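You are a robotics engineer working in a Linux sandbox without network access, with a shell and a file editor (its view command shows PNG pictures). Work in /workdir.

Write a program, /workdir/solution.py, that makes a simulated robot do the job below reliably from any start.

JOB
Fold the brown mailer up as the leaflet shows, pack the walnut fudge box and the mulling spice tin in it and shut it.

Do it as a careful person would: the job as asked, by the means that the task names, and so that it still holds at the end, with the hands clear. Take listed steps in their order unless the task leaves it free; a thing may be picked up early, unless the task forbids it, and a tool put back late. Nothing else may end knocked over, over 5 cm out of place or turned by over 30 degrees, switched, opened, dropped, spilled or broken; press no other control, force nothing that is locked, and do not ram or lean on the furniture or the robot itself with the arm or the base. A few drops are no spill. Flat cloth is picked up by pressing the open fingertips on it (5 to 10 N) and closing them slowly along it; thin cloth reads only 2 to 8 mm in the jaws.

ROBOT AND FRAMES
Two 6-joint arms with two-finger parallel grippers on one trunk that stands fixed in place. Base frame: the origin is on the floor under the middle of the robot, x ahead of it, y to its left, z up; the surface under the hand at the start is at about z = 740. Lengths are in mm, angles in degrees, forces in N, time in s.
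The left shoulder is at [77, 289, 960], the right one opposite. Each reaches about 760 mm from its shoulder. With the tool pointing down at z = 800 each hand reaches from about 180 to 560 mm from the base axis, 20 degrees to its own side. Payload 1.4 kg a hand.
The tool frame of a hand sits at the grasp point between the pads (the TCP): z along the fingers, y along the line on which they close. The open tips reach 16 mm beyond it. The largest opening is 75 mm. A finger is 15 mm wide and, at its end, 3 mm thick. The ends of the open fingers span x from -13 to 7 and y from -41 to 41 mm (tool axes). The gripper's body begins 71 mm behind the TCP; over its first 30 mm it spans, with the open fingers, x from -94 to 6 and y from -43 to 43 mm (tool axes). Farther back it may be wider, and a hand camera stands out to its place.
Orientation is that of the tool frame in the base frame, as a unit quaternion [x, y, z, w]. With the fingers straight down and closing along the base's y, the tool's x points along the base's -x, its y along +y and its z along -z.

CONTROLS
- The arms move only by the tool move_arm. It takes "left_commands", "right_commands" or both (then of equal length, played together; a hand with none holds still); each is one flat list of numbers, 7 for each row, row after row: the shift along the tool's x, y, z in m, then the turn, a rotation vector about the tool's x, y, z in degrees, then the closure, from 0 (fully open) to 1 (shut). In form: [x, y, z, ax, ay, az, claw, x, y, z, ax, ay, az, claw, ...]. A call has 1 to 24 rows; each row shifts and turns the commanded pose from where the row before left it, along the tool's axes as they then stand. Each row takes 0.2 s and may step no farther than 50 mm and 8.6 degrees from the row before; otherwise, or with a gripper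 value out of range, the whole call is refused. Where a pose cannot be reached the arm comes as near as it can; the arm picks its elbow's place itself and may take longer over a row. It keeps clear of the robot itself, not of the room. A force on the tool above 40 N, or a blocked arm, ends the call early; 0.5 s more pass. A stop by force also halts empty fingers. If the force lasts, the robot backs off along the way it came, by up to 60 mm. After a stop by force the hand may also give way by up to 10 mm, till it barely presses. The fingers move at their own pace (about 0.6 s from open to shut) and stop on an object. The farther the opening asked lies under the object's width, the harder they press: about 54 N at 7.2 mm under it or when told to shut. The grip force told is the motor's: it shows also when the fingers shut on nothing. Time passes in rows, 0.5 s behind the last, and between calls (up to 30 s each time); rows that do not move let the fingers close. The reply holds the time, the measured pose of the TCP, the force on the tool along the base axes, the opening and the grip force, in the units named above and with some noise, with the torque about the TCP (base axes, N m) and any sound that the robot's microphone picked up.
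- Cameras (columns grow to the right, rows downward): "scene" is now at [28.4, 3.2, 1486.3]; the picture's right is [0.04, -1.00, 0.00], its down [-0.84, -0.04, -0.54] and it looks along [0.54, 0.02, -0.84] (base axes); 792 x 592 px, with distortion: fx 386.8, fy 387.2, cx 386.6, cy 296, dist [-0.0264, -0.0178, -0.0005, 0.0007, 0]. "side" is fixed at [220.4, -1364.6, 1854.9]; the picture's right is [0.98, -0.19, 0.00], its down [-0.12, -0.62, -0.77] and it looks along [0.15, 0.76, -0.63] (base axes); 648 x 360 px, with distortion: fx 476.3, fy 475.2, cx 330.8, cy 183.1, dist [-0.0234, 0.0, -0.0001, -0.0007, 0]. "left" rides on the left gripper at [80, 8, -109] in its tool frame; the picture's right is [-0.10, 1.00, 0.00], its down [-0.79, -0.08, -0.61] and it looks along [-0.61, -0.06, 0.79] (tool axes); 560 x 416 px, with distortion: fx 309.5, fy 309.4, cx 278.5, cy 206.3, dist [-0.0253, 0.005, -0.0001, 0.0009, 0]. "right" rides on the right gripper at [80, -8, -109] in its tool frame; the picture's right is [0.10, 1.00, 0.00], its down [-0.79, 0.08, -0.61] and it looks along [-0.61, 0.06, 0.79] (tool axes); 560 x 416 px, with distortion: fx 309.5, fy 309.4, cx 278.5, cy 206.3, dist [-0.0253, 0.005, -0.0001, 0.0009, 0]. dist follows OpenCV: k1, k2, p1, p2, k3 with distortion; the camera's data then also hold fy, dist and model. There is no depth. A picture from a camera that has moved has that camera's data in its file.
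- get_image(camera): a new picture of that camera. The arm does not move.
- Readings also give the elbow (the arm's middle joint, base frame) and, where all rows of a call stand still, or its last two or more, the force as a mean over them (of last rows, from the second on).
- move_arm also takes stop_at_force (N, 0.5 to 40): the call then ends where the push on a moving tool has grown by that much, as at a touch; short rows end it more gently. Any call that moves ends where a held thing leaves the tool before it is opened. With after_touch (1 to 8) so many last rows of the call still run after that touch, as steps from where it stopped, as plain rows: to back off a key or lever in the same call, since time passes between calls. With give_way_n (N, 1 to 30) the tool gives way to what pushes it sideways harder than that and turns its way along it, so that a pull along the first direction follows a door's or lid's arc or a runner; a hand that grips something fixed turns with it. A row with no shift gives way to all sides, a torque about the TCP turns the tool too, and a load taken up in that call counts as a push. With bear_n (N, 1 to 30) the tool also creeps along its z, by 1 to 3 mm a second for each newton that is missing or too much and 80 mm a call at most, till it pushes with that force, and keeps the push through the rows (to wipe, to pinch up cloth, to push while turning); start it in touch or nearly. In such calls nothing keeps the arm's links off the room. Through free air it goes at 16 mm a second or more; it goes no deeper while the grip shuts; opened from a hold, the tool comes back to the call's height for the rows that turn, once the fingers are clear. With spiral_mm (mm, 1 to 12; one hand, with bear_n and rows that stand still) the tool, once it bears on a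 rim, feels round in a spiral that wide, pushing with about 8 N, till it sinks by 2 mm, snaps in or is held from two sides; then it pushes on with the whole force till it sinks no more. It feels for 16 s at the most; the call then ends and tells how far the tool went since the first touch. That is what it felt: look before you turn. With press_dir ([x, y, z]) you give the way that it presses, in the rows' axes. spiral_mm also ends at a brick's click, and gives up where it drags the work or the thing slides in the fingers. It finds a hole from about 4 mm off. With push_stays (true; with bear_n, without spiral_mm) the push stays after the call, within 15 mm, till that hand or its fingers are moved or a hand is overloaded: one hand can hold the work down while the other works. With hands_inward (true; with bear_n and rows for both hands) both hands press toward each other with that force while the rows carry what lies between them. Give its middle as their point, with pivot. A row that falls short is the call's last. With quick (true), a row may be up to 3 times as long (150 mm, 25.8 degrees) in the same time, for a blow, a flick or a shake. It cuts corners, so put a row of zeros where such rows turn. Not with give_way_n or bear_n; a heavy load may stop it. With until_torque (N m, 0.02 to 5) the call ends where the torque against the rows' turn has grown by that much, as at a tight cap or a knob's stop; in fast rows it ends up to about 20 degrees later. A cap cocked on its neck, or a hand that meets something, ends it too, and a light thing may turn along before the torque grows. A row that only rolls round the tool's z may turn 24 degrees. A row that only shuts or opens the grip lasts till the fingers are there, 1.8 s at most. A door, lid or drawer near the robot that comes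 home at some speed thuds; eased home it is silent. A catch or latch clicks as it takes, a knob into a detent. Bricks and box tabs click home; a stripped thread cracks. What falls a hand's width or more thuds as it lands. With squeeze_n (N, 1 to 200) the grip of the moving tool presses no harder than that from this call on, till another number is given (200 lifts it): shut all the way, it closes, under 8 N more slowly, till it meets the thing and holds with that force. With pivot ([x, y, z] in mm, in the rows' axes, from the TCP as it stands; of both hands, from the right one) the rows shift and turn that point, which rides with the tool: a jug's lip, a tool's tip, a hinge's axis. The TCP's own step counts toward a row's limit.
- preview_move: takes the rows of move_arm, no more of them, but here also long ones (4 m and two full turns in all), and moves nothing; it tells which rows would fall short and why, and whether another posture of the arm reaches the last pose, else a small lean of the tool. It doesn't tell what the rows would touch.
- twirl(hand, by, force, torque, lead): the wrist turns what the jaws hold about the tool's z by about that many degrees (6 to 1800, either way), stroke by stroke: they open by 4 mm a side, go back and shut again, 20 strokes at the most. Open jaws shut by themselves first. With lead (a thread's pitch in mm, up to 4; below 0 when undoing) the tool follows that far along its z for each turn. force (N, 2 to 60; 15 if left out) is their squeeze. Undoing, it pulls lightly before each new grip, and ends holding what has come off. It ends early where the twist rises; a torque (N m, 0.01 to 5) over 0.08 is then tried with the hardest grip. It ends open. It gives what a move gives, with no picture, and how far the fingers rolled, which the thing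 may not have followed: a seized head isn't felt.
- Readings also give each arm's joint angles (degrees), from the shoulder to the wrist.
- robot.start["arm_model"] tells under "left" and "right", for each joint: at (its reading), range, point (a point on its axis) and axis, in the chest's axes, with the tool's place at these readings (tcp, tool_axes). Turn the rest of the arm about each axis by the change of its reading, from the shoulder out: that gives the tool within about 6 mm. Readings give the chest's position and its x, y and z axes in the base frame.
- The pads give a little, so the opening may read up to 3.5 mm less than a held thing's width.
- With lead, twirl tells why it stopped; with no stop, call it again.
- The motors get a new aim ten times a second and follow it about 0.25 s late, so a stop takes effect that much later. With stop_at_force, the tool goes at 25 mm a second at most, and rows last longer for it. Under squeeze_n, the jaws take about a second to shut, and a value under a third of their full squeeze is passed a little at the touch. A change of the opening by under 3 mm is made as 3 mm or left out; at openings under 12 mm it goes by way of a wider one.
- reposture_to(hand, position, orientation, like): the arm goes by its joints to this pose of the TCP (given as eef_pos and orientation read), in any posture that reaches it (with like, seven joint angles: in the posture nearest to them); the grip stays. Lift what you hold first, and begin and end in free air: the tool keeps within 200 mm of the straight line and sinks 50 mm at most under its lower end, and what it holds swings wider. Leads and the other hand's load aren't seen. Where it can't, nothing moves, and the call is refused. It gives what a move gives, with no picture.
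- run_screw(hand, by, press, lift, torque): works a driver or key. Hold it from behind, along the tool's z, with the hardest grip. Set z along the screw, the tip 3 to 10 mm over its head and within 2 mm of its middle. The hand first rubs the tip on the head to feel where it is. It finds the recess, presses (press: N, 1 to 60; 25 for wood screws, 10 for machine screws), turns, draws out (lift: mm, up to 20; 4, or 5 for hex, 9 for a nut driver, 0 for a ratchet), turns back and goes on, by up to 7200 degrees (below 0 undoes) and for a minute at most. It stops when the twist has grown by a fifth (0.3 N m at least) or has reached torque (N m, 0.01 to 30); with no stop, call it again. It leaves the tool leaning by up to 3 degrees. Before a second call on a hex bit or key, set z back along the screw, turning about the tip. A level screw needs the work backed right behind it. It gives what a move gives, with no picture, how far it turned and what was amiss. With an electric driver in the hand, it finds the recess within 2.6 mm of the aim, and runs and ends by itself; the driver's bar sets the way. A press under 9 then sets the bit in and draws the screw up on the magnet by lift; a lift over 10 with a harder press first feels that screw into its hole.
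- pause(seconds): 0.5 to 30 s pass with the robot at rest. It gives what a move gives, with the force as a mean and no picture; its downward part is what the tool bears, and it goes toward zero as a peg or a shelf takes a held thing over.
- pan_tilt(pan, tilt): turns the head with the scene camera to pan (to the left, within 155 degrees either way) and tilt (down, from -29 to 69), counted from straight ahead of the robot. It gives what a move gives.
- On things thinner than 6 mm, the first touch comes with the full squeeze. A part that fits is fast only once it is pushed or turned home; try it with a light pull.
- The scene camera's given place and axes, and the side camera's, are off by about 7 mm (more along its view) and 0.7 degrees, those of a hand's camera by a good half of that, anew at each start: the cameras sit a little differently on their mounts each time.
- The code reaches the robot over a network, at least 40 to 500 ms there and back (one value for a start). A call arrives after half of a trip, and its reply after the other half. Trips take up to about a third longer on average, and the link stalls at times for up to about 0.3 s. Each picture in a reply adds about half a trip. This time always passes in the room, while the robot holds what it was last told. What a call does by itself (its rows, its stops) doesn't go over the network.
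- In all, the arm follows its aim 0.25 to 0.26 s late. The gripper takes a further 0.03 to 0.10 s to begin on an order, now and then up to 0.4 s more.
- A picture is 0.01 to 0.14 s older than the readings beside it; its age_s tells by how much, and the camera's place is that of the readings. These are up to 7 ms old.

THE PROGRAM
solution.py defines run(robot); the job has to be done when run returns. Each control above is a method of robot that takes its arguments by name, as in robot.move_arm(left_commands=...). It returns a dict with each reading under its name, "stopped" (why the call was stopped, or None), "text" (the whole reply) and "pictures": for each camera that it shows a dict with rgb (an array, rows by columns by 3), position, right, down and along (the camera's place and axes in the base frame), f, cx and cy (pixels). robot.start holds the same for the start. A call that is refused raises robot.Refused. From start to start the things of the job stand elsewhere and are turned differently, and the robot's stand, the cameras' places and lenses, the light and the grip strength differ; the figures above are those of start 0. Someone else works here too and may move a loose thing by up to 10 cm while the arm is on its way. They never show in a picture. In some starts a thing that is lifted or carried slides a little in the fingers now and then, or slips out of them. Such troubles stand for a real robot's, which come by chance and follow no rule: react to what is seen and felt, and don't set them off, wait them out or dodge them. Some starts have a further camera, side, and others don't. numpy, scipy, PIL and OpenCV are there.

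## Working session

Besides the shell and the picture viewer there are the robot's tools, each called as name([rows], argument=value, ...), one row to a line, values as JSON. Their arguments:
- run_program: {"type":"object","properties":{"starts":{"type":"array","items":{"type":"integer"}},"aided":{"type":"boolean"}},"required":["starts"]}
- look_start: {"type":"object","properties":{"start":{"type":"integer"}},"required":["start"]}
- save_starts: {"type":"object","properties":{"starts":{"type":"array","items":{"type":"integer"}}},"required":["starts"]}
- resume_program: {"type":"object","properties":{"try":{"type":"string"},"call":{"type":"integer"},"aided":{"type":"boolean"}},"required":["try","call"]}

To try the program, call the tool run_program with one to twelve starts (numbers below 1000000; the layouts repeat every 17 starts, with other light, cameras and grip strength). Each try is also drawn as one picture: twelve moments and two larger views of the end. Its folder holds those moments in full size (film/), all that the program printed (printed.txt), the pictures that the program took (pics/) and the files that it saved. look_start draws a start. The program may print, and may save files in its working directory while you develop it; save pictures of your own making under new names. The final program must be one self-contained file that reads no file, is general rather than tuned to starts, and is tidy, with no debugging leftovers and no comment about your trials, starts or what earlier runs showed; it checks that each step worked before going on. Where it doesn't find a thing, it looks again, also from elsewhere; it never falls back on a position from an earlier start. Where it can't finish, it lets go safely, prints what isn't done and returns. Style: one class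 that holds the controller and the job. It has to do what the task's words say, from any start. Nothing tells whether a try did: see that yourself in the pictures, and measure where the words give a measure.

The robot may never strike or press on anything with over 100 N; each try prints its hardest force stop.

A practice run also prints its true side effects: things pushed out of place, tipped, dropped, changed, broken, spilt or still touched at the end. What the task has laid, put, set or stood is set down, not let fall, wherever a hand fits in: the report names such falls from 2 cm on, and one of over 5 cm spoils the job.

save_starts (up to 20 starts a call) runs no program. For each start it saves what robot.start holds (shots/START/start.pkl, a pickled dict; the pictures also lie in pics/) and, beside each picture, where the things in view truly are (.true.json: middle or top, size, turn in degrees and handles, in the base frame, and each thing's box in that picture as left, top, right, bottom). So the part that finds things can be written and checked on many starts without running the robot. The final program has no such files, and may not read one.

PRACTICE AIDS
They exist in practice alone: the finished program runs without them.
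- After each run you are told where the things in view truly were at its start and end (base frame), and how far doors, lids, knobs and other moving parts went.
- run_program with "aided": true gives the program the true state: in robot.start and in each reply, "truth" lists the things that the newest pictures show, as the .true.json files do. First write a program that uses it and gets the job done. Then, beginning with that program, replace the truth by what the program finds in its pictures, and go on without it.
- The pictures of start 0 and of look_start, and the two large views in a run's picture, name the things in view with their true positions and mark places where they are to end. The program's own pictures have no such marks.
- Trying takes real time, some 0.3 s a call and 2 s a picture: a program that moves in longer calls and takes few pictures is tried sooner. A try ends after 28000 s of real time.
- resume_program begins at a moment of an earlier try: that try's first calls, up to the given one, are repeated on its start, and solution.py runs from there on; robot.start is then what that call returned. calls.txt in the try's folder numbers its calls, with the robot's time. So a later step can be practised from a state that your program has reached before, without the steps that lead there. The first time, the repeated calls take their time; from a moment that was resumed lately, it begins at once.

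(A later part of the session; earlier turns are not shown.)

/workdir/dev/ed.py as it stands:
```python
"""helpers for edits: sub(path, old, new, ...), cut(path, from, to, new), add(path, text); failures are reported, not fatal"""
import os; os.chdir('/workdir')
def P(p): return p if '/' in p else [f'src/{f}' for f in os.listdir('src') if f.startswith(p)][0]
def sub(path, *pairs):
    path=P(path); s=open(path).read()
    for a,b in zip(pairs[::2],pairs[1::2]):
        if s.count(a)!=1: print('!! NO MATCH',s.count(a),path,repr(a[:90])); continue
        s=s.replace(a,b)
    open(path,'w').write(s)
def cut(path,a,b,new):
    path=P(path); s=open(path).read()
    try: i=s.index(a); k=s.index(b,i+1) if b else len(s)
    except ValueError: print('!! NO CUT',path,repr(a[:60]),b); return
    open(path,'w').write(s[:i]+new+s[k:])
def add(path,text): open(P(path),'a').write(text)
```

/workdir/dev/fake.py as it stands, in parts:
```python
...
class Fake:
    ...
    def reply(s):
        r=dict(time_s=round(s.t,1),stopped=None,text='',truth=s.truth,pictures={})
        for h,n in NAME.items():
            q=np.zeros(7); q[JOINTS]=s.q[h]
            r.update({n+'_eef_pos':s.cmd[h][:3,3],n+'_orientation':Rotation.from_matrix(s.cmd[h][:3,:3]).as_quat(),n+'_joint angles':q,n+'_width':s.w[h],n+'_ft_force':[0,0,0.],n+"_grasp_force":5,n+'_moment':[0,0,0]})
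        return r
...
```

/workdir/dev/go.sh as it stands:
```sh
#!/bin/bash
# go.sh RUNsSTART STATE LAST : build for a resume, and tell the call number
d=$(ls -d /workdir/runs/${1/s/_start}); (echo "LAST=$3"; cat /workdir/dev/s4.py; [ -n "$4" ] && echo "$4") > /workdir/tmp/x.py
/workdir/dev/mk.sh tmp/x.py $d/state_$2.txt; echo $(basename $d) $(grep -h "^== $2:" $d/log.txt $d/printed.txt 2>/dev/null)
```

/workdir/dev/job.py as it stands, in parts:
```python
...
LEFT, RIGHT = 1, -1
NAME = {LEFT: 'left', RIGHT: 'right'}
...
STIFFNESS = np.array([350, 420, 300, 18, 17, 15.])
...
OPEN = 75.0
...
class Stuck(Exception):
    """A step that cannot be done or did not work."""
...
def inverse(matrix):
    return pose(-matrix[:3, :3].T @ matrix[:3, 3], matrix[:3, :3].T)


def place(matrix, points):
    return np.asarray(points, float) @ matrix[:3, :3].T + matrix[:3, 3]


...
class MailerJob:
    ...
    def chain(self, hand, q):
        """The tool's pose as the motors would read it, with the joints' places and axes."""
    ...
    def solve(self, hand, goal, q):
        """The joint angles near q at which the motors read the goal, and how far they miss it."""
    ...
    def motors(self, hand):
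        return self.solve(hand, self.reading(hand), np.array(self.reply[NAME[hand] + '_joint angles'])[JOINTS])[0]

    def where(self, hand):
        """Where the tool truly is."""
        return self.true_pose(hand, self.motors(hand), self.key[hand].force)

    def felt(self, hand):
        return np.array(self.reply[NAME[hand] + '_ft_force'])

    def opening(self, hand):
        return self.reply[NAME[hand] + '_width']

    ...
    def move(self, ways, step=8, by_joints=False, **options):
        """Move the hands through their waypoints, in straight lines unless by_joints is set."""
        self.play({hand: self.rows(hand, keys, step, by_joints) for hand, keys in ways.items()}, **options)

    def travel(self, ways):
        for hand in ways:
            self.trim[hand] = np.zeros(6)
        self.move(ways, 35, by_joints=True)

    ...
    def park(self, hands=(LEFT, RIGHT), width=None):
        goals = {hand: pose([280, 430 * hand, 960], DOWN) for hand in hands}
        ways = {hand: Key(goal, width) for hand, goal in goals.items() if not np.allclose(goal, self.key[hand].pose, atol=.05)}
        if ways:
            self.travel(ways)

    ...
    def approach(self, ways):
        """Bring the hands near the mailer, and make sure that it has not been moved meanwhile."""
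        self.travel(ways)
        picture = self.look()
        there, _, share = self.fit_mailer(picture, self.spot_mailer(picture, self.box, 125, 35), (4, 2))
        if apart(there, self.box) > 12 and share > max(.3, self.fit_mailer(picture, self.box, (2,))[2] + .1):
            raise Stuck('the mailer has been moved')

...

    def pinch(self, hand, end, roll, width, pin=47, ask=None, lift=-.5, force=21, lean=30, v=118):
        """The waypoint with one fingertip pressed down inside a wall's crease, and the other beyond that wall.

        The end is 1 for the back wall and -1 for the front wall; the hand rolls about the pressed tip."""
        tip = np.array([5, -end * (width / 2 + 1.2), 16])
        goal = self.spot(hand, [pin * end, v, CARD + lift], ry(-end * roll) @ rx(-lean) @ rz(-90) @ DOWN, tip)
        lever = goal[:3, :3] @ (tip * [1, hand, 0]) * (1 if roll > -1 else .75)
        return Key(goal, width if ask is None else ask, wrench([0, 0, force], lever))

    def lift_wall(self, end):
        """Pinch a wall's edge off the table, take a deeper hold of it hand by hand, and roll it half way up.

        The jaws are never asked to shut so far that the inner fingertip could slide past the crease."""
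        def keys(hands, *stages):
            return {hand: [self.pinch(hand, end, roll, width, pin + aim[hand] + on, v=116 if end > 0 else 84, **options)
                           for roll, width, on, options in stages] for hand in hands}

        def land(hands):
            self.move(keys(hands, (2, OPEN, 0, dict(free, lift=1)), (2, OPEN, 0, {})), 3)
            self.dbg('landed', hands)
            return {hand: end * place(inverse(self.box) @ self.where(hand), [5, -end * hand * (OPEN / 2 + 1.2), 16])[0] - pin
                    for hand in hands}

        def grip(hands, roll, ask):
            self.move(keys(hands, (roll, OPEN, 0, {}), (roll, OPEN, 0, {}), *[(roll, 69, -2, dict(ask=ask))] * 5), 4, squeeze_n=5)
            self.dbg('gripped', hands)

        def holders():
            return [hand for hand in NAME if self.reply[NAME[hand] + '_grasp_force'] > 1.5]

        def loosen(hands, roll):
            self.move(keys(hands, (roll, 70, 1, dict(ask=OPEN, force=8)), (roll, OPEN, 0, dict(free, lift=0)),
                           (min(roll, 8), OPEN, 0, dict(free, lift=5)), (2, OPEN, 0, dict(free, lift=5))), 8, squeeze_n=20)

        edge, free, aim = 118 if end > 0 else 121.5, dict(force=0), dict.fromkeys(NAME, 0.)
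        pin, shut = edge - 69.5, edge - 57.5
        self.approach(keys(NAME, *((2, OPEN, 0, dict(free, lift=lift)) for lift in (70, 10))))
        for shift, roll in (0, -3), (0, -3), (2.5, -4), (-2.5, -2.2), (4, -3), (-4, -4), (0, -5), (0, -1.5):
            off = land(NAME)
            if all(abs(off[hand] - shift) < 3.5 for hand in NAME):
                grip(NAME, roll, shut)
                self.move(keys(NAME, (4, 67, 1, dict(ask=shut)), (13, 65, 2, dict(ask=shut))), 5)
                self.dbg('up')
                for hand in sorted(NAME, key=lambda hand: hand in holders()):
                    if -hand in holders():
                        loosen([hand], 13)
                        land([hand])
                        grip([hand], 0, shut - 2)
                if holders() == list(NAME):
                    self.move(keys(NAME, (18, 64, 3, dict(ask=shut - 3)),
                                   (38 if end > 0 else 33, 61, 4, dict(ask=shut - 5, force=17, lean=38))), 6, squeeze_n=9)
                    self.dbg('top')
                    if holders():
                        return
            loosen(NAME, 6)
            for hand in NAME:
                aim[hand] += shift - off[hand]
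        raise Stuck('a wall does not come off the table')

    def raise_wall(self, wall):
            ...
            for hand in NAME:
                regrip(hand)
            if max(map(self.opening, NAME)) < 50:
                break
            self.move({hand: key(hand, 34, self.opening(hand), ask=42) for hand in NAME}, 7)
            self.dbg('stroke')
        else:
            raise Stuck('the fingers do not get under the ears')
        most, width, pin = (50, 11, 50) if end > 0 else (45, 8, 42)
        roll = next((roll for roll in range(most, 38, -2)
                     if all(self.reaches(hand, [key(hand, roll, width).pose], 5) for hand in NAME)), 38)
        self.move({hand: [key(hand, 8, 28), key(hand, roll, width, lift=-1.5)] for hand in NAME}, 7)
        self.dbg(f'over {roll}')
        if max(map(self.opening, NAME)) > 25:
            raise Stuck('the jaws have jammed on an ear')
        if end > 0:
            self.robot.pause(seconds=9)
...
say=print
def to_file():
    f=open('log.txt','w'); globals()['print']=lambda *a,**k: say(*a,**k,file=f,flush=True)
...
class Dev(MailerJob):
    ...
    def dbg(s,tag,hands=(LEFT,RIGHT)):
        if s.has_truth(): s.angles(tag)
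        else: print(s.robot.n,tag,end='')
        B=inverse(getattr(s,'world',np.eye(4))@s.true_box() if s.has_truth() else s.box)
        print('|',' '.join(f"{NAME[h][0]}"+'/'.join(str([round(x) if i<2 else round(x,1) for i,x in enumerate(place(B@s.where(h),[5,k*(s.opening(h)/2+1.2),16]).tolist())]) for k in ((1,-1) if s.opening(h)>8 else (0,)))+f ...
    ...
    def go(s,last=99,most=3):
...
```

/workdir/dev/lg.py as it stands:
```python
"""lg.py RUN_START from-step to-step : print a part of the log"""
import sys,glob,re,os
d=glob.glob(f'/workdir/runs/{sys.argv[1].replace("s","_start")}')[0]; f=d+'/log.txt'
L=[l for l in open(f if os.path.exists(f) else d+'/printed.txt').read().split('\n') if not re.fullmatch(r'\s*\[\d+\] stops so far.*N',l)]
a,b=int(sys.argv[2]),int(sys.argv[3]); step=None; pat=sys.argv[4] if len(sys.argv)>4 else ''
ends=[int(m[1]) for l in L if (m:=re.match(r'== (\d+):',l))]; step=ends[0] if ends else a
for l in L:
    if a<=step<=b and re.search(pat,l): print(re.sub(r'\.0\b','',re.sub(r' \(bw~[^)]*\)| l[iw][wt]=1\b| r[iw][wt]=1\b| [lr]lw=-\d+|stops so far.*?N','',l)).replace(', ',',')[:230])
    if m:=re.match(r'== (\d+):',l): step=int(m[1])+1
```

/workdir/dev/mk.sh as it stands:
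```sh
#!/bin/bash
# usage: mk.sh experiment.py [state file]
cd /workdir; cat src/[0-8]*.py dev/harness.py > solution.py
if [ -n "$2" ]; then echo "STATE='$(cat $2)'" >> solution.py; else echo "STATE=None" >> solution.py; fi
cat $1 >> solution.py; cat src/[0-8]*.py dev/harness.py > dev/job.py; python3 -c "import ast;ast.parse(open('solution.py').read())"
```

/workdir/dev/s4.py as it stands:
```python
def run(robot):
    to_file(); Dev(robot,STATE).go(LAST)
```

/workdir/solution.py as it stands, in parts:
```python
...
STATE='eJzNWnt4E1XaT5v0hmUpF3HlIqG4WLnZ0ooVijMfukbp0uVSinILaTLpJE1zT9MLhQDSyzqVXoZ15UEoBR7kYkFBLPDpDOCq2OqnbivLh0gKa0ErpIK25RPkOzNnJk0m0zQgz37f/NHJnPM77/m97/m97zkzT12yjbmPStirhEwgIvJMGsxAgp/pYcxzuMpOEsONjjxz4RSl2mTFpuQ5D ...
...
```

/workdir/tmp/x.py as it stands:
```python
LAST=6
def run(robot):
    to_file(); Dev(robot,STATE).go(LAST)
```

```bash
cd /workdir; python3 dev/lg.py 066s1 5 6 | cut -c1-170 | head -70
```

```text
## raise the back wall
106 landed box[376,22,2,0] | l[124,118,3.9]/[46,117,1.9] F[1,2,27] w75 g0 r[48,-115,1.8]/[125,-115,4.2] F[2,0,25] w75 g0
107 gripped box[379,22,3,0] | l[118,117,-1.6]/[49,118,1.1] F[0,3,27] w67 g7 r[47,-117,1.8]/[117,-117,-1] F[0,-2,24] w67 g6
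108 up bw=14 lbe=8 rbe=8 | l[115,117,14.8]/[49,118,-0.5] F[-1,4,28] w66 g5 r[48,-116,1.7]/[115,-117,17.2] F[1,-4,27] w66 g3
110 landed lbe=-0 rbe=11 | l[121,114,3]/[44,114,1.2] F[0,1,26] w75 g0
111 gripped lbe=2 | l[117,114,1.5]/[48,114,1.4] F[0,3,26] w66 g13
113 landed lbe=4 rbe=-0 | r[44,-116,2.3]/[121,-117,4.4] F[1,-1,26] w74 g0
114 gripped rbe=4 | r[43,-115,1.6]/[116,-117,1.1] F[3,-2,25] w70 g9
115 top bw=52 lbe=9 rbe=6 | l[101,117,41.6]/[56,116,4.2] F[1,-1,14] w56 g0 r[58,-114,4.8]/[103,-114,41.6] F[3,3,11] w56 g0
117 landed box[377,22,2,0] bw=14 lbe=-0 rbe=1 | l[123,118,4]/[46,117,1.4] F[0,3,27] w75 g0 r[50,-116,2.4]/[127,-116,5.2] F[0,0,24] w75 g0
118 gripped box[379,22,2,0] | l[117,118,-1.3]/[48,117,1.3] F[0,4,26] w67 g4 r[50,-117,1.8]/[117,-117,-0.9] F[1,-2,26] w65 g4
119 up bw=30 lbe=4 rbe=4 | l[113,118,15.7]/[50,117,1.4] F[-2,4,27] w62 g8 r[52,-116,1.9]/[115,-116,16.3] F[0,-3,28] w62 g8
121 landed bw=27 lbe=1 rbe=14 | l[120,120,3.1]/[43,119,1.5] F[-1,4,27] w75 g0
122 gripped rbe=12 | l[111,120,0.4]/[41,119,1.6] F[1,4,25] w67 g9
124 landed lbe=12 rbe=1 | r[47,-118,1.9]/[124,-118,4.1] F[0,-2,27] w74 g0
125 gripped lbe=5 lid=-2 | r[48,-118,1.7]/[112,-119,1.1] F[2,-3,32] w62 g16
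126 top bw=69 lbe=13 | l[93,118,35.2]/[48,117,1] F[-11,6,30] w54 g0 r[51,-117,0.6]/[98,-117,36.7] F[-10,-8,30] w57 g0
128 landed bw=21 lbe=1 | l[120,117,3.6]/[43,116,1.7] F[0,2,26] w74 g0 r[46,-117,1.5]/[123,-117,4.5] F[2,-1,26] w74 g0
129 gripped box[383,22,3,0] | l[116,116,-2.2]/[49,117,0.7] F[0,3,28] w65 g4 r[45,-119,1.2]/[112,-119,-1.6] F[2,-3,29] w65 g5
130 up bw=39 lbe=5 | l[111,116,16.2]/[50,116,1.5] F[-2,4,27] w60 g0 r[49,-118,2.4]/[109,-119,17.1] F[0,-4,27] w60 g6
132 landed bw=35 lbe=1 rbe=21 | l[116,118,2.7]/[39,119,1.3] F[0,4,28] w74 g0
133 gripped lbe=5 | l[107,119,-0.4]/[38,119,1.3] F[1,4,27] w66 g6
135 landed lbe=12 rbe=6 | r[37,-120,1.4]/[114,-121,3.2] F[0,-2,27] w74 g0
136 gripped bw=43 lbe=10 rbe=12 | r[38,-120,1.7]/[99,-121,0.1] F[0,-4,27] w59 g2
  [137] stopped in row 9 (left hand):  at 48 N 
raise the back wall: a move was cut short (stopped in row 9 (left hand): the force on the tool passed its limit at 48 N (the readings are from after the stop); the comman
  [141] right hand out of reach,approached as far as the arm can: row 1 (row 1: the arm can't take that pose from this posture; short by 0 mm and 3 degrees)
144 true box[369,8,2,0] lbe=2 rbe=8 survey 0.83 off[-0.2  1.4  0. ] back=30
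148 regrip box[369,28,3,0] bw=10 lbe=-1 | l[118,96,3.5]/[57,97,-0.1] F[1,0,18] w58 g16 r[40,-136,4.6]/[112,-137,30.9] F[0,-1,7] w74 g0
149 regrip bw=5 rbe=-0 | l[118,96,2.1]/[57,97,-0.4] F[6,-1,14] w58 g16 r[39,-128,2.5]/[83,-128,3.8] F[-1,0,22] w42 g0
150 stroke box[365,27,6,0] bw=33 lbe=-3 rbe=4 | l[110,91,36.5]/[60,95,2.2] F[2,7,16] w58 g17 r[24,-125,2.9]/[61,-127,26] F[-6,-4,26] w41 g0
151 regrip bw=2 lbe=-0 lid=0 | l[119,92,1.5]/[58,96,-0.5] F[3,4,21] w59 g17 r[24,-125,3.3]/[61,-127,26.7] F[-6,-4,26] w41 g0
  [152] stopped in row 14 (left hand): the held thing left the tool
  [153] stopped in row 1 (left hand): the held thing left the tool
154 regrip box[367,25,5,0] rbe=-0 | l[107,95,3.2]/[62,98,1.9] F[0,-1,9] w42 g1 r[47,-133,4.3]/[91,-135,4.4] F[0,-1,15] w42 g0
155 over 50 bw=15 lbe=14 rbe=4 | l[68,96,14.6]/[60,97,4.6] F[3,-1,10] w10 g0 r[40,-132,4.7]/[49,-132,14.5] F[-3,2,13] w10 g0
157 loose box[365,26,7,1] bw=10 lbe=4 | l[114,92,49.3]/[60,97,7.4] F[0,0,-2] w66 g0 r[40,-140,8.1]/[94,-144,50.2] F[1,0,-4] w66 g0
160 true box[369,125,8,0] survey 0.90 off[ 0.2  0.1 -0.2] back=10
163 landed  | l[126,117,5.1]/[48,117,2.4] F[0,2,24] w75 g0 r[47,-117,1]/[125,-118,3.2] F[1,0,24] w75 g0
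164 gripped box[371,125,7,0] | l[116,120,0]/[47,119,2.5] F[2,2,22] w67 g4 r[50,-117,1]/[120,-116,-1.9] F[0,-1,25] w68 g7
165 up bw=28 | l[114,120,18.9]/[50,118,3.1] F[-2,2,24] w64 g6 r[51,-117,1.2]/[114,-116,15.2] F[-1,-3,26] w62 g8
167 landed rbe=12 | l[119,119,4.9]/[42,118,2.7] F[2,1,22] w75 g0
168 gripped rbe=8 | l[112,119,2.9]/[46,117,3] F[0,1,20] w63 g9
170 landed lbe=13 lid=-2 | r[46,-120,0.6]/[123,-119,2] F[0,-2,25] w74 g0
171 gripped lbe=9 | r[46,-119,0.9]/[111,-119,-0.4] F[2,-2,26] w63 g6
172 top bw=65 lbe=5 rbe=16 | l[99,118,40.5]/[54,118,5.8] F[2,1,11] w54 g2 r[47,-118,-0.2]/[94,-118,34.4] F[-7,-6,28] w56 g0
173 regrip box[375,128,7,0] bw=58 lbe=11 rbe=28 | l[86,119,2.1]/[39,118,2.9] F[-1,2,16] w45 g2 r[50,-117,4.6]/[96,-118,39.2] F[-5,-6,24] w55 g47
174 regrip bw=53 lbe=19 rbe=22 | l[87,121,2.7]/[42,119,3.3] F[0,4,15] w43 g1 r[46,-115,3.5]/[91,-114,3.2] F[2,-1,16] w42 g1
175 over 50 box[377,126,7,0] bw=130 lbe=13 low=-8 lwt=8 rbe=12 row=-8 rwt=8 | l[56,117,23.6]/[45,116,11] F[-3,5,24] w14 g12 r[48,-112,10]/[57,-113,21.4] F[-2,-4,20] w12 g
177 loose bw=73 lbe=11 low=0 rbe=8 row=-0 | l[97,119,51.9]/[42,120,10.1] F[0,-1,-1] w66 g0 r[44,-118,6.6]/[97,-117,48.6] F[1,0,-2] w66 g0
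180 true  survey 0.84 off[-0.3  0.3 -0.4] back=70
== 5: call 181 t=404.2 cpu=10
## raise the front wall
184 landed  | l[-56,88,2]/[-133,88,5.9] F[-1,1,22] w75 g0 r[-134,-85,2.5]/[-57,-86,-1.3] F[-1,-2,27] w74 g0
186 landed  | l[-53,84,2.4]/[-130,85,6.2] F[-2,1,23] w75 g0 r[-132,-87,3.2]/[-56,-87,-1.5] F[-3,-2,26] w74 g0
187 gripped  | l[-54,85,1.1]/[-125,85,-0.6] F[-2,1,24] w68 g4 r[-125,-88,-3.5]/[-57,-88,-2.1] F[-3,-2,28] w65 g18
188 up fw=17 | l[-56,84,3.2]/[-120,85,19] F[0,2,23] w64 g9 r[-121,-87,17.7]/[-56,-87,1.5] F[-2,-2,26] w64 g4
190 landed  | l[-50,84,2.7]/[-127,85,5.6] F[-1,1,21] w74 g0
191 gripped  | l[-54,84,1.8]/[-121,84,2.6] F[-4,1,23] w65 g15
193 landed  | r[-135,-87,3]/[-58,-87,-2.3] F[-2,-3,29] w74 g0
194 gripped  | r[-123,-87,0.1]/[-58,-88,-2] F[-2,-1,28] w63 g9
195 top fw=53 | l[-58,84,3.8]/[-109,83,38.5] F[0,2,16] w60 g0 r[-110,-84,38.1]/[-60,-85,3.1] F[-1,0,18] w59 g0
197 landed fw=23 | l[-52,86,3]/[-129,86,5.3] F[-1,1,21] w75 g0 r[-136,-87,3.2]/[-59,-87,-2.3] F[-3,-1,27] w74 g0
199 landed box[379,128,8,0] | l[-59,84,2.4]/[-136,84,5.4] F[-1,2,23] w75 g0 r[-133,-86,4.4]/[-57,-87,-0.3] F[-2,-2,26] w74 g0
201 landed  | l[-53,84,3.1]/[-130,86,6.4] F[-2,0,22] w75 g0 r[-133,-85,3.6]/[-57,-87,-1.1] F[-4,-1,26] w74 g0
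203 landed  | l[-57,84,2.5]/[-134,85,5.3] F[-1,2,22] w75 g0 r[-135,-84,3.2]/[-58,-85,-0] F[-1,-2,26] w75 g0
205 landed  | l[-53,84,2.7]/[-130,86,6.1] F[-2,1,23] w75 g0 r[-133,-84,3.9]/[-56,-86,0.3] F[0,-1,25] w75 g0
  [206] stopped in row 8 (left hand):  at 47 N 
raise the front wall: a move was cut short (stopped in row 8 (left hand): the force on the tool passed its limit at 47 N (the readings are from after the stop); the comma
215 true fw=20 survey 0.73 off[-0.2  0.2  0.1] front=20 back=74
```

```bash
cd /workdir; cat > dev/p9.py <<'E'
from ed import *
cut('5','    def lift_wall','        most, width, pin = (50, 11, 50)','''    def lift_wall(self, end):
        """Pinch a wall's edge off the table, take a deeper hold of it hand by hand, and roll it half way up.

        While it lies low, the jaws are never asked to shut so far that the inner fingertip could slide past the crease."""
        def keys(hands, *stages):
            return {hand: [self.pinch(hand, end, roll, width, pin + aim[hand] + on, v=116 if end > 0 else 84, **options)
                           for roll, width, on, options in stages] for hand in hands}

        def finger(hand, way):
            return end * place(inverse(self.box) @ self.where(hand), [5, way * end * hand * self.opening(hand) / 2, 16])[0]

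        def land(hands):
            self.move(keys(hands, (2, OPEN, 0, dict(free, lift=1)), (2, OPEN, 0, {})), 3)
            self.dbg('landed', hands)

        def grip(hands, roll, ask):
            self.move(keys(hands, *[(roll, OPEN, 0, {})] * 2, *[(roll, 69, -2, dict(ask=ask))] * 5), 4, squeeze_n=5)
            self.dbg('gripped', hands)

        def holders():
            return [hand for hand in NAME if self.reply[NAME[hand] + '_grasp_force'] > 1.5]

        def loosen(hands, roll):
            self.move(keys(hands, (roll, 70, 1, dict(ask=OPEN, force=8)), (roll, OPEN, 0, dict(free, lift=0)),
                           (min(roll, 8), OPEN, 0, dict(free, lift=5)), (2, OPEN, 0, dict(free, lift=5))), 8, squeeze_n=20)

        edge, free, aim = 118 if end > 0 else 121.5, dict(force=0), dict.fromkeys(NAME, 0.)
        shut, risen = edge - 57.5, self.folds['back' if end > 0 else 'front', 0] > 15
        for shift, roll in (0, -3), (0, -3), (2.5, -4), (-2.5, -2.2), (4, -3), (-4, -3), (0, -4), (0, -1.5):
            pin = edge - 69.5 + shift
            land(NAME)
            off = {hand: finger(hand, -1) - 1.2 - pin for hand in NAME}
            if risen or max(map(abs, off.values())) < 4:
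                grip(NAME, 0 if risen else roll, shut - 5 * risen)
                self.move(keys(NAME, (4, 67, 1, dict(ask=shut - 5 * risen)), (13, 65, 2, dict(ask=shut - 5 * risen))), 5)
                self.dbg('up')
                for hand in sorted(NAME, key=lambda hand: hand in holders()):
                    if -hand in holders():
                        loosen([hand], 13)
                        land([hand])
                        grip([hand], 0, shut - 2 - 10 * risen)
                if holders() == list(NAME):
                    risen, reach = True, np.mean([finger(hand, 1) - 59 for hand in NAME]) / (edge - 59)
                    top = np.clip(58 - np.degrees(np.arccos(min(reach, .94))), 10, 38 if end > 0 else 33)
                    self.move(keys(NAME, (top / 2, 64, 2, dict(ask=shut - 3)), (top, 61, 3, dict(ask=48, lean=38))), 6, squeeze_n=7)
                    self.dbg(f'top {top:.0f}')
                    if holders():
                        return
            loosen(NAME, 6)
            aim = {hand: aim[hand] - np.clip(off[hand], -5, 5) for hand in NAME}
        raise Stuck('a wall does not come off the table')

    def raise_wall(self, wall):
        """Bend the back or front wall well past upright by its ears, so that it stays standing when let go."""
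        end = 1 if wall == 'back' else -1

        def key(hand, roll, width, **options):
            return self.pinch(hand, end, roll, width, **{**dict(pin=52, lean=45, force=14), **options})

        def regrip(hand):
            loose = self.key[hand]._replace(width=OPEN, force=(0, 0, 6))
            self.move({hand: [loose, loose, key(hand, 20, 70, force=0, lift=3), key(hand, 5, 66, force=0, lift=2),
                              key(hand, 2, 62), key(hand, 1, 50), *[key(hand, 0, 42)] * 3]}, 9, squeeze_n=20)
            self.dbg('regrip')

        def release(hands):
            self.move({hand: [key(hand, min(roll, 44), 30), key(hand, min(roll, 42), 50), key(hand, 38, 66, force=0, lift=0),
                              key(hand, 38, 66, force=0, lift=7, pin=pin)] for hand in hands}, 2.5 if LEFT in hands else 6)
            self.dbg('loose')
            self.move({hand: key(hand, 38, 66, force=0, lift=20, v=190, pin=pin) for hand in hands}, 20)

        if self.folds[wall, 0] < 15:
            self.approach({hand: [key(hand, 2, OPEN, force=0, lift=lift, pin=50, lean=30, v=116 if end > 0 else 84)
                                  for lift in (70, 10)] for hand in NAME})
        else:
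            self.approach({hand: [key(hand, 20, OPEN, force=0, lift=lift, v=215) for lift in (80, 22)] for hand in NAME})
            self.move({hand: [key(hand, 20, OPEN, force=0, lift=lift) for lift in (16, 6)] for hand in NAME}, 12)
        if self.folds[wall, 0] < 45:
            self.lift_wall(end)
        for _ in range(3):
            for hand in NAME:
                regrip(hand)
            if max(map(self.opening, NAME)) < 50:
                break
            self.move({hand: key(hand, 34, self.opening(hand), ask=42) for hand in NAME}, 7)
            self.dbg('stroke')
        else:
            raise Stuck('the fingers do not get under the ears')
''')
sub('5','force=21, lean=30','force=19.5, lean=30')
E
cd dev; python3 p9.py; cd ..; dev/go.sh 064s1 4 6
```

```text
064_start1 == 4: call 103 t=195.5 cpu=18
```

resume_program(try="064_start1", call=103, aided=true)

```text
start 1: the program ran to its end; ended at 345 s after 60 calls; force stops 3, the hardest at 48 N; side effects: none; picture: runs/067_start1/film.png
truly, at the start (base frame, mm): brown mailer middle [370.0, 121.0, 741.0], turned -83.0 degrees; walnut fudge box middle [399.0, 478.0, 750.0], turned -88.0 degrees; brown mailer inside top [374.0, 121.0, 743.0], turned -83.0 degrees; mulling spice tin middle [443.0, -190.0, 749.0], turned -102.0 degrees; brown mailer right front ear middle [297.0, -10.0, 741.0], turned to -0.0 degrees (shut 90.0, open 0.0); brown mailer left inner wall middle [345.0, 319.0, 741.0], turned to 0.0 degrees (shut 90.0, open 0.0); brown mailer left wall top middle [350.0, 285.0, 741.0], turned to 0.0 degrees (shut 90.0, open 0.0); brown mailer right wall top middle [391.0, -43.0, 741.0], turned to 0.0 degrees (shut 90.0, open 0.0); brown mailer right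 outer wall middle [387.0, -8.0, 741.0], turned to -0.0 degrees (shut 90.0, open 0.0); brown mailer right inner wall middle [395.0, -77.0, 741.0], turned to 0.0 degrees (shut 90.0, open 0.0); brown mailer left outer wall middle [354.0, 250.0, 741.0], turned to -0.0 degrees (shut 90.0, open 0.0); brown mailer front wall middle [281.0, 110.0, 741.0], turned to 0.0 degrees (shut 90.0, open 0.0); brown mailer left back ear middle [444.0, 252.0, 741.0], turned to 0.0 degrees (shut 90.0, open 0.0); brown mailer left front ear middle [267.0, 230.0, 741.0], turned to -0.0 degrees (shut 90.0, open 0.0); brown mailer right back ear middle [474.0, 12.0, 741.0], turned to 0.0 degrees (shut 90.0, open 0.0); brown mailer left lid wing middle [535.0, 253.0, 741.0], turned to 0.0 degrees (shut 90.0, open 0.0)
truly, at the end (base frame, mm): brown mailer middle [380.0, 22.0, 741.0], turned -88.0 degrees; walnut fudge box middle [399.0, 478.0, 750.0], turned -88.0 degrees; brown mailer inside top [384.0, 23.0, 743.0], turned -88.0 degrees; mulling spice tin middle [357.0, -377.0, 749.0], turned 180.0 degrees; brown mailer left inner wall middle [372.0, 221.0, 742.0], turned to 0.1 degrees (shut 90.0, open 0.0); brown mailer right inner wall middle [388.0, -177.0, 742.0], turned to 0.0 degrees (shut 90.0, open 0.0); brown mailer left wall top middle [374.0, 187.0, 742.0], turned to 1.2 degrees (shut 90.0, open 0.0); brown mailer left front ear middle [286.0, 140.0, 742.0], turned to 0.3 degrees (shut 90.0, open 0.0); brown mailer right wall top middle [387.0, -142.0, 742.0], turned to 1.2 degrees (shut 90.0, open 0.0); brown mailer left outer wall middle [375.0, 152.0, 742.0], turned to 0.0 degrees (shut 90.0, open 0.0); teal t-shirt middle [606.0, -429.0, 774.0], its own corners (two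 of the hem, then the upper outer ends) [[607.0, -498.0, 742.0], [607.0, -441.0, 741.0], [700.0, -401.0, 741.0], [525.0, -488.0, 745.0]], the middle of its top edge [612.0, -338.0, 741.0], 21% lying open; brown mailer left lid wing middle [481.0, 137.0, 854.0], turned to -10.0 degrees (shut 90.0, open 0.0); brown mailer left back ear middle [442.0, 146.0, 771.0], turned to 6.1 degrees (shut 90.0, open 0.0); brown mailer right front ear middle [296.0, -102.0, 742.0], turned to 0.2 degrees (shut 90.0, open 0.0); brown mailer right outer wall middle [386.0, -107.0, 742.0], turned to 0.0 degrees (shut 90.0, open 0.0); brown mailer right lid wing middle [490.0, -83.0, 854.0], turned to -10.3 degrees (shut 90.0, open 0.0)
truly, parts that move: brown mailer right front ear turns from 90 (shut) to 0 (open) degrees: -0 at the start, -0 to 0.3 on the way, 0.2 at the end; brown mailer left inner wall turns from 90 (shut) to 0 (open) degrees: 0 at the start, 0 to 0.1 on the way, 0.1 at the end; brown mailer left wall top turns from 90 (shut) to 0 (open) degrees: 0 at the start, 0 to 1.2 on the way, 1.2 at the end; brown mailer right wall top turns from 90 (shut) to 0 (open) degrees: 0 at the start, 0 to 1.3 on the way, 1.2 at the end; brown mailer right outer wall turns from 90 (shut) to 0 (open) degrees: -0 at the start, -0 to 0.1 on the way, 0 at the end; brown mailer right inner wall turns from 90 (shut) to 0 (open) degrees: 0 at the start, 0 to 0 on the way, 0 at the end; brown mailer left outer wall turns from 90 (shut) to 0 (open) degrees: -0 at the start, -0.5 to 0.2 on the way, 0 at the end; brown mailer front wall turns from 90 (shut) to 0 (open) degrees: 0 at the start, 0 to 0 on the way, 0 at the end
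LOG  done 5 t 344.4
```

```bash
cd /workdir; python3 dev/lg.py 067s1 5 6 | grep -v landed | cut -c1-160 | head -50
```

```text
## raise the back wall
107 gripped box[379,22,3,0] | l[117,117,-1]/[53,116,1.3] F[2,3,24] w62 g14 r[51,-116,2.3]/[117,-117,-0.3] F[1,-2,22] w63 g14
108 up bw=15 lbe=6 rbe=6 | l[116,116,16.5]/[55,116,1.6] F[-1,4,27] w61 g11 r[53,-116,2.5]/[115,-117,17.5] F[0,-3,24] w61 g10
111 gripped lbe=4 | l[117,115,1.8]/[47,114,1.5] F[1,3,25] w67 g13
114 gripped rbe=4 | r[43,-116,2]/[115,-117,1.6] F[3,-2,25] w70 g5
115 top 38 bw=54 lbe=3 rbe=2 | l[101,117,41.4]/[57,116,4.6] F[5,-3,13] w55 g6 r[60,-115,5.4]/[103,-115,41.5] F[4,2,13] w54 g7
116 regrip box[380,23,1,0] lbe=10 lid=-2 | l[93,115,3.6]/[49,114,3.1] F[1,0,16] w42 g0 r[59,-115,5]/[103,-115,40.9] F[3,1,16] w54 g7
117 regrip bw=49 lbe=15 rbe=6 | l[96,115,3.8]/[52,114,3.1] F[2,1,15] w42 g0 r[49,-113,3.9]/[98,-113,4.2] F[2,-1,16] w46 g0
118 over 50 bw=131 lbe=1 rbe=-1 | l[60,117,15.8]/[51,117,5.4] F[5,-3,10] w11 g0 r[53,-114,4.5]/[61,-114,15.1] F[3,2,11] w11 g0
120 loose bw=69 lbe=6 lid=1 rbe=2 | l[100,120,48.8]/[46,119,6.3] F[1,0,-2] w66 g0 r[50,-117,7]/[104,-117,49.7] F[1,0,-1] w66 g0
123 true  survey 0.88 off[0.2 1.4 0.4] back=70
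== 5: call 124 t=258.7 cpu=4
## raise the front wall
  [128] stopped in row 4 (left hand):  at 48 N 
raise the front wall: a move was cut short (stopped in row 4 (left hand): the force on the tool passed its limit at 48 N (the readings are from after the stop);
137 true  survey 0.88 off[-0.2  1.5  0.4]
  [142] stopped in row 6 (right hand):  at 46 N 
raise the front wall: a move was cut short (stopped in row 6 (right hand): the force on the tool passed its limit at 46 N (the readings are from after the stop)
151 true  survey 0.88 off[-0.   1.6  0.4]
  [154] stopped in row 7 (right hand):  at 43 N 
raise the front wall: a move was cut short (stopped in row 7 (right hand): the force on the tool passed its limit at 43 N (the readings are from after the stop)
163 true  survey 0.88 off[0.  1.6 0.4]
GAVE UP
LOG 1:1 2:1 3:1 4:1 5:1 t 344.4
```

```bash
cd /workdir; python3 dev/lg.py 067s1 5 6 'landed|stopped in' | cut -c1-160 | head -20; sed -n '127,129p;140,143p' runs/067_start1/calls.txt | cut -c1-600
```

```text
106 landed box[376,22,2,0] | l[125,118,5]/[48,117,2.3] F[1,3,26] w75 g0 r[50,-115,2.4]/[127,-114,5] F[1,-2,25] w75 g0
110 landed lbe=0 rbe=10 | l[122,115,4.1]/[45,115,1.6] F[0,1,25] w75 g0
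113 landed bw=12 lbe=8 rbe=-0 | r[44,-116,2.4]/[122,-117,4.3] F[2,-1,24] w75 g0
127 landed  | l[-55,87,-1]/[-131,86,1.8] F[-4,6,33] w74 g0 r[-129,-87,2.2]/[-52,-87,-0.9] F[-3,-4,30] w74 g0
  [128] stopped in row 4 (left hand):  at 48 N 
raise the front wall: a move was cut short (stopped in row 4 (left hand): the force on the tool passed its limit at 48 N (the readings are from after the stop);
140 landed  | l[-61,92,-1.3]/[-138,91,3.4] F[-3,4,31] w74 g0 r[-138,-91,3.7]/[-62,-91,-1.2] F[-4,-6,37] w74 g0
  [142] stopped in row 6 (right hand):  at 46 N 
raise the front wall: a move was cut short (stopped in row 6 (right hand): the force on the tool passed its limit at 46 N (the readings are from after the stop)
  [154] stopped in row 7 (right hand):  at 43 N 
raise the front wall: a move was cut short (stopped in row 7 (right hand): the force on the tool passed its limit at 43 N (the readings are from after the stop)
127 266.4 s move_arm
128 267.8 s move_arm
129 269.1 s move_arm
140 296.6 s move_arm
141 298.4 s move_arm
142 300.4 s move_arm
143 301.7 s move_arm
```

```bash
cd /workdir; grep -n "reposture" src/*.py dev/fake.py | cut -c1-200; cat > dev/x2.py <<'E'
def run(robot):
    to_file(); s=Dev(robot,STATE)
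    def diag(tag):
        for h in NAME:
            q=s.motors(h); qc=s.solve(h,s.command[h],q)[0]; F=s.felt(h); M=np.array(s.reply[NAME[h]+'_moment'])*1000
            tool,pts,ax=s.chain(h,q); tau=(np.cross(ax,tool[:3,3]-pts)@F+ax@M)/1000
            print(tag,NAME[h][0],'q',q,'q-cmd',np.round(q-qc,2).tolist(),'tau/K',np.round(np.degrees(tau/STIFFNESS),2).tolist(),'give',np.round(s.joints[h]-qc,2).tolist(),'j3',s.reply[NAME[h]+'_joint angles'][2],'F',F)
    try:
        diag('park')
        for v,pin in (84,52),(116,52):
          def keys(*st): return {h:[s.pinch(h,-1,2,OPEN,pin,v=v,lift=l,force=f) for l,f in st] for h in NAME}
          s.travel(keys((70,0),(10,0))); diag('hover'); s.dbg('hover')
          for st in (2,0),(-.5,6),(-.5,12):
            s.move(keys(st),3); diag(str(st)); s.dbg('at')
          s.move(keys((0,0),(30,0)),5)
          s.park(); diag('park')
          for h in NAME:
            t=s.robot.t
            s.reply=s.robot.reposture_to(hand=NAME[h],position=s.command[h][:3,3].tolist(),orientation=Rotation.from_matrix(s.command[h][:3,:3]).as_quat().tolist(),like=s.reply[NAME[h]+'_joint angles']); print('dt',s.robot.t-t)
          diag('synced')
    except Exception: import traceback; say(traceback.format_exc()[-600:])
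E
dev/mk.sh dev/x2.py runs/067_start1/state_5.txt
```

```text
(no output)
```

resume_program(try="067_start1", call=124, aided=false)

```text
start 1: the program ran to its end; ended at 291 s after 16 calls; force stops 0; side effects: none; picture: runs/068_start1/film.png
truly, at the start (base frame, mm): brown mailer middle [370.0, 121.0, 741.0], turned -83.0 degrees; walnut fudge box middle [399.0, 478.0, 750.0], turned -88.0 degrees; brown mailer inside top [374.0, 121.0, 743.0], turned -83.0 degrees; mulling spice tin middle [443.0, -190.0, 749.0], turned -102.0 degrees; brown mailer right front ear middle [297.0, -10.0, 741.0], turned to -0.0 degrees (shut 90.0, open 0.0); brown mailer left inner wall middle [345.0, 319.0, 741.0], turned to 0.0 degrees (shut 90.0, open 0.0); brown mailer left wall top middle [350.0, 285.0, 741.0], turned to 0.0 degrees (shut 90.0, open 0.0); brown mailer right wall top middle [391.0, -43.0, 741.0], turned to 0.0 degrees (shut 90.0, open 0.0); brown mailer right outer wall middle [387.0, -8.0, 741.0], turned to -0.0 degrees (shut 90.0, open 0.0); brown mailer right inner wall middle [395.0, -77.0, 741.0], turned to 0.0 degrees (shut 90.0, open 0.0); brown mailer left outer wall middle [354.0, 250.0, 741.0], turned to -0.0 degrees (shut 90.0, open 0.0); brown mailer front wall middle [281.0, 110.0, 741.0], turned to 0.0 degrees (shut 90.0, open 0.0); brown mailer left back ear middle [444.0, 252.0, 741.0], turned to 0.0 degrees (shut 90.0, open 0.0); brown mailer left front ear middle [267.0, 230.0, 741.0], turned to -0.0 degrees (shut 90.0, open 0.0); brown mailer right back ear middle [474.0, 12.0, 741.0], turned to 0.0 degrees (shut 90.0, open 0.0); brown mailer left lid wing middle [535.0, 253.0, 741.0], turned to 0.0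 degrees (shut 90.0, open 0.0)
truly, at the end (base frame, mm): brown mailer middle [379.0, 22.0, 742.0], turned -88.0 degrees; walnut fudge box middle [399.0, 478.0, 750.0], turned -88.0 degrees; brown mailer inside top [383.0, 22.0, 743.0], turned -88.0 degrees; mulling spice tin middle [357.0, -377.0, 749.0], turned 180.0 degrees; brown mailer left inner wall middle [371.0, 221.0, 742.0], turned to 0.1 degrees (shut 90.0, open 0.0); brown mailer right inner wall middle [388.0, -177.0, 742.0], turned to 0.0 degrees (shut 90.0, open 0.0); brown mailer left wall top middle [373.0, 187.0, 742.0], turned to 1.2 degrees (shut 90.0, open 0.0); brown mailer right wall top middle [386.0, -142.0, 742.0], turned to 1.3 degrees (shut 90.0, open 0.0); brown mailer left front ear middle [285.0, 140.0, 742.0], turned to 0.3 degrees (shut 90.0, open 0.0); brown mailer left outer wall middle [374.0, 152.0, 741.0], turned to -0.0 degrees (shut 90.0, open 0.0); teal t-shirt middle [606.0, -429.0, 774.0], its own corners (two of the hem, then the upper outer ends) [[607.0, -498.0, 742.0], [607.0, -441.0, 741.0], [700.0, -401.0, 741.0], [525.0, -488.0, 745.0]], the middle of its top edge [612.0, -338.0, 741.0], 21% lying open; brown mailer left lid wing middle [480.0, 137.0, 854.0], turned to -10.0 degrees (shut 90.0, open 0.0); brown mailer right front ear middle [295.0, -102.0, 742.0], turned to 0.2 degrees (shut 90.0, open 0.0); brown mailer left back ear middle [442.0, 146.0, 771.0], turned to 6.1 degrees (shut 90.0, open 0.0); brown mailer right outer wall middle [385.0, -108.0, 741.0], turned to -0.0 degrees (shut 90.0, open 0.0); brown mailer right lid wing middle [489.0, -83.0, 853.0], turned to -10.3 degrees (shut 90.0, open 0.0)
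truly, parts that move: brown mailer right front ear turns from 90 (shut) to 0 (open) degrees: -0 at the start, -0 to 0.3 on the way, 0.2 at the end; brown mailer left inner wall turns from 90 (shut) to 0 (open) degrees: 0 at the start, 0 to 0.1 on the way, 0.1 at the end; brown mailer left wall top turns from 90 (shut) to 0 (open) degrees: 0 at the start, 0 to 1.2 on the way, 1.2 at the end; brown mailer right wall top turns from 90 (shut) to 0 (open) degrees: 0 at the start, 0 to 1.3 on the way, 1.3 at the end; brown mailer right outer wall turns from 90 (shut) to 0 (open) degrees: -0 at the start, -0 to 0.1 on the way, -0 at the end; brown mailer right inner wall turns from 90 (shut) to 0 (open) degrees: 0 at the start, 0 to 0 on the way, 0 at the end; brown mailer left outer wall turns from 90 (shut) to 0 (open) degrees: -0 at the start, -0.5 to 0.2 on the way, -0 at the end; brown mailer front wall turns from 90 (shut) to 0 (open) degrees: 0 at the start, 0 to 0 on the way, 0 at the end
```

```bash
cd /workdir; sed 's/, /,/g; s/  */ /g' runs/068_start1/log.txt | cut -c1-230 | head -60
```

```text
park l q [-26.2 6.3 103.4 71.3 91.8 -29.9] q-cmd [0.27,-0.31,1.21,-1.27,-0.05,0.15] tau/K [0.01,-0.0,-0.05,-0.74,-0.22,-0.03] give [0.0,0.0,-0.0,0.0,0.0,0.0] j3 0.0 F [1. 0.3 0.1]
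park r q [-26.8 2.7 107.7 67.4 88.5 -26.7] q-cmd [-0.25,0.61,0.21,-0.66,-0.34,-0.58] tau/K [0.01,0.01,-0.03,-0.6,-0.17,-0.05] give [0.0,0.0,-0.0,0.0,0.0,0.01] j3 0.0 F [ 0.8 -0.1 -0.2]
hover l q [ 33.3 19.8 138.4 5.5 65.5 -53. ] q-cmd [-0.01,0.57,0.53,-1.39,0.11,0.21] tau/K [0.01,-0.06,-0.04,0.04,-0.34,0.13] give [-0.0,0.0,-0.0,0.0,-0.0,-0.0] j3 0.0 F [-0.2 0. 1.8]
hover r q [ 37.9 22.2 134.2 3.3 63.3 -49.3] q-cmd [-0.72,0.85,0.1,-0.57,-0.03,-0.67] tau/K [-0.0,-0.08,-0.14,-0.9,-0.22,-0.08] give [-0.0,0.0,-0.0,0.0,-0.0,-0.0] j3 0.0 F [0.7 0.7 1.5]
125 hover box[379,22,2,0] | l[-52,86,9.6]/[-130,85,12.0] F[0,0,2] w75 g0 r[-125,-87,11.4]/[-50,-87,8.8] F[1,1,2] w72 g0
(2,0) l q [ 33.3 21.2 138.8 3.6 65.4 -53.1] q-cmd [-0.02,0.28,0.58,-1.11,-0.04,0.12] tau/K [-0.0,-0.42,-0.1,0.88,-0.37,0.28] give [-0.0,0.01,-0.01,-0.0,-0.0,-0.0] j3 0.0 F [-4.2 3. 13.4]
(2,0) r q [ 38.1 23.3 134.3 2.2 63.2 -49. ] q-cmd [-0.53,0.34,-0.19,0.36,-0.17,-0.4] tau/K [-0.08,-0.55,-0.09,1.47,-0.32,0.34] give [0.0,0.0,-0.0,0.0,0.0,-0.0] j3 0.0 F [-4.8 -6.2 16.6]
126 at | l[-53,86,2.8]/[-130,85,5.3] F[-4,3,13] w75 g0 r[-127,-86,6.6]/[-51,-86,3.5] F[-5,-6,17] w74 g0
(-0.5,6) l q [ 33.5 21.4 139. 3.3 65.5 -52.8] q-cmd [0.16,-0.37,0.34,-2.36,-0.3,-0.13] tau/K [-0.1,-0.97,-0.56,-1.46,-0.1,-0.54] give [0.0,-0.25,-0.24,-1.39,-0.34,-0.4] j3 0.0 F [-4.1 5.3 27.4]
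(-0.5,6) r q [ 37.9 23.6 134.7 1.6 63. -48.8] q-cmd [-0.7,-0.18,-0.22,-1.5,-0.9,-0.79] tau/K [-0.12,-1.06,-0.55,-1.05,-0.64,-0.02] give [0.0,-0.28,-0.27,-1.7,-0.49,-0.46] j3 0.0 F [-4.6 -6.8 28.3]
127 at | l[-53,85,2.1]/[-130,84,4.4] F[-4,5,27] w74 g0 r[-127,-86,4.9]/[-51,-86,1.7] F[-5,-7,28] w74 g0
(-0.5,12) l q [ 33.3 22. 139. 3.5 65.1 -53. ] q-cmd [-0.1,-0.09,-0.04,-3.76,-1.13,-0.71] tau/K [-0.11,-1.06,-0.63,-1.84,-0.44,-0.43] give [0.0,-0.5,-0.48,-2.7,-0.68,-0.78] j3 0.0 F [-3.9 5.3 29.6]
(-0.5,12) r q [ 38. 23.8 135. 1.5 63. -48.8] q-cmd [-0.64,-0.32,-0.33,-3.57,-1.49,-1.19] tau/K [-0.1,-1.11,-0.73,-2.91,-0.98,-0.69] give [0.0,-0.55,-0.54,-3.31,-0.96,-0.9] j3 0.0 F [-2.9 -5. 27.9]
128 at | l[-54,85,0.2]/[-130,84,3.0] F[-4,5,30] w74 g0 r[-128,-85,4.1]/[-51,-85,1.0] F[-3,-5,28] w74 g0
park l q [-26.6 6.6 103.2 71.5 91.9 -30.4] q-cmd [-0.15,0.01,1.01,-1.05,0.03,-0.38] tau/K [0.03,0.05,0.17,1.54,-0.7,0.32] give [0.0,0.0,-0.0,0.0,0.0,0.01] j3 0.0 F [-1.7 -1.8 -1.4]
park r q [-26.8 2.4 107.9 67. 88.7 -26.5] q-cmd [-0.18,0.31,0.41,-1.03,-0.18,-0.4] tau/K [-0.0,-0.04,-0.19,-2.06,0.04,-0.28] give [0.0,0.01,-0.01,0.0,-0.0,0.0] j3 0.0 F [ 2.3 -1.5 1.1]
dt 1.0
dt 0.8999999999999773
synced l q [-26.5 6.6 102.3 72.4 91.8 -30.3] q-cmd [-0.03,-0.01,0.09,-0.22,-0.03,-0.25] tau/K [0.02,0.04,0.04,-0.37,-0.35,0.05] give [0.0,0.0,-0.0,0.0,0.0,0.01] j3 0.0 F [ 0.3 -0.3 -1.4]
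synced r q [-26.7 1.9 107.8 67.8 88.6 -26.4] q-cmd [-0.07,-0.2,0.3,-0.25,-0.23,-0.3] tau/K [-0.01,-0.01,0.03,0.52,0.13,-0.05] give [-0.0,0.0,-0.0,0.0,-0.0,0.0] j3 0.0 F [-0.8 0.2 0.2]
hover l q [ 27.6 16.7 141.2 8.7 64. -59.2] q-cmd [0.08,-0.2,0.1,-0.05,0.08,0.3] tau/K [-0.0,-0.05,-0.06,-0.19,-0.03,-0.0] give [-0.0,0.0,-0.0,0.0,0.0,-0.0] j3 0.0 F [ 0.3 -0.1 1.4]
hover r q [ 33.1 18.9 137.8 5.1 61.8 -54.4] q-cmd [-0.17,-0.08,-0.01,0.0,-0.05,-0.08] tau/K [-0.01,-0.01,0.0,0.24,0.0,0.1] give [0.0,0.0,-0.0,-0.0,-0.0,0.0] j3 0.0 F [ 0. -0.3 0.6]
133 hover | l[-53,117,13.5]/[-130,116,16.2] F[0,0,1] w75 g0 r[-128,-116,16.1]/[-50,-115,13.5] F[0,0,1] w75 g0
(2,0) l q [ 27.5 18.6 141.4 6.8 63.9 -59.3] q-cmd [-0.02,-0.15,-0.14,0.33,-0.02,0.17] tau/K [-0.04,0.03,0.07,0.61,0.61,0.12] give [-0.0,0.0,0.0,-0.0,-0.0,0.0] j3 0.0 F [-0.2 1. -0.1]
(2,0) r q [ 33.3 20.5 138.4 2.8 61.7 -54.2] q-cmd [-0.07,-0.16,0.24,-0.19,-0.13,0.04] tau/K [-0.01,-0.05,-0.02,0.07,-0.12,-0.02] give [-0.0,0.0,-0.0,0.0,-0.0,-0.0] j3 0.0 F [-0.2 -0.4 1.5]
134 at | l[-52,117,5.8]/[-130,116,8.7] F[0,1,0] w75 g0 r[-129,-116,8.0]/[-51,-115,5.3] F[0,0,2] w75 g0
(-0.5,6) l q [ 27.6 19.2 141.4 6.9 64. -59.2] q-cmd [0.07,-0.38,-0.62,-0.35,-0.36,-0.24] tau/K [-0.05,-0.57,-0.35,-0.73,-0.35,-0.17] give [0.0,-0.24,-0.23,-1.26,-0.45,-0.39] j3 0.0 F [-2.7 2.7 17. ]
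(-0.5,6) r q [ 33.6 20.7 138.4 2.8 62.3 -54. ] q-cmd [0.23,-0.84,-0.2,-1.32,-0.25,-0.35] tau/K [-0.1,-0.39,-0.28,-1.22,0.23,-0.5] give [0.0,-0.26,-0.26,-1.59,-0.59,-0.46] j3 0.0 F [-0.4 -2.7 10.1]
135 at | l[-53,117,3.4]/[-130,117,6.6] F[-3,3,17] w74 g0 r[-128,-115,7.1]/[-51,-115,4.9] F[0,-3,10] w75 g0
(-0.5,12) l q [ 27.4 19.2 141.9 6.5 63.9 -59.5] q-cmd [-0.13,-0.74,-0.44,-2.21,-1.07,-0.89] tau/K [-0.01,-0.68,-0.57,-2.5,-1.17,-0.64] give [0.0,-0.47,-0.46,-2.47,-0.89,-0.77] j3 0.0 F [-1.2 0.9 18.6]
(-0.5,12) r q [ 33.4 20.8 138.6 2.8 62.1 -54.3] q-cmd [0.04,-0.99,-0.36,-3.13,-1.15,-1.06] tau/K [-0.03,-0.77,-0.63,-3.03,-1.36,-0.46] give [0.0,-0.52,-0.51,-3.11,-1.16,-0.91] j3 0.0 F [-1.6 -1.4 19.6]
136 at | l[-53,117,3.6]/[-130,117,6.3] F[-1,1,19] w75 g0 r[-128,-115,6.8]/[-51,-114,4.6] F[-2,-1,20] w75 g0
park l q [-26.7 7. 101.8 72.6 91.8 -30.5] q-cmd [-0.24,0.44,-0.41,-0.01,-0.07,-0.46] tau/K [-0.03,-0.01,-0.07,-1.08,0.45,-0.35] give [0.0,0.0,-0.0,0.0,0.0,0.01] j3 0.0 F [0.6 1.4 0. ]
park r q [-26.6 2. 108.1 67.6 88.7 -26.5] q-cmd [-0.04,-0.05,0.54,-0.43,-0.13,-0.38] tau/K [0.03,0.0,-0.07,-1.17,-0.46,-0.01] give [0.0,0.0,-0.0,0.0,0.0,0.0] j3 0.0 F [ 1.5 -0.1 -0.2]
dt 0.8999999999999773
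dt 1.0
synced l q [-26.4 6.7 102.1 72.5 91.8 -30.2] q-cmd [0.04,0.16,-0.09,-0.04,-0.08,-0.18] tau/K [0.01,0.02,-0.04,-1.01,-0.11,-0.15] give [0.0,0.0,-0.0,0.0,0.0,0.01] j3 0.0 F [ 1.1 0.4 -0.6]
synced r q [-26.6 2.1 107.6 67.9 88.7 -26.4] q-cmd [0.02,0.05,0.05,-0.15,-0.18,-0.32] tau/K [0.03,0.04,0.14,1.17,-0.41,0.04] give [-0.0,0.0,-0.0,0.0,0.0,0.0] j3 0.0 F [-1.2 1.4 -1.2]
```

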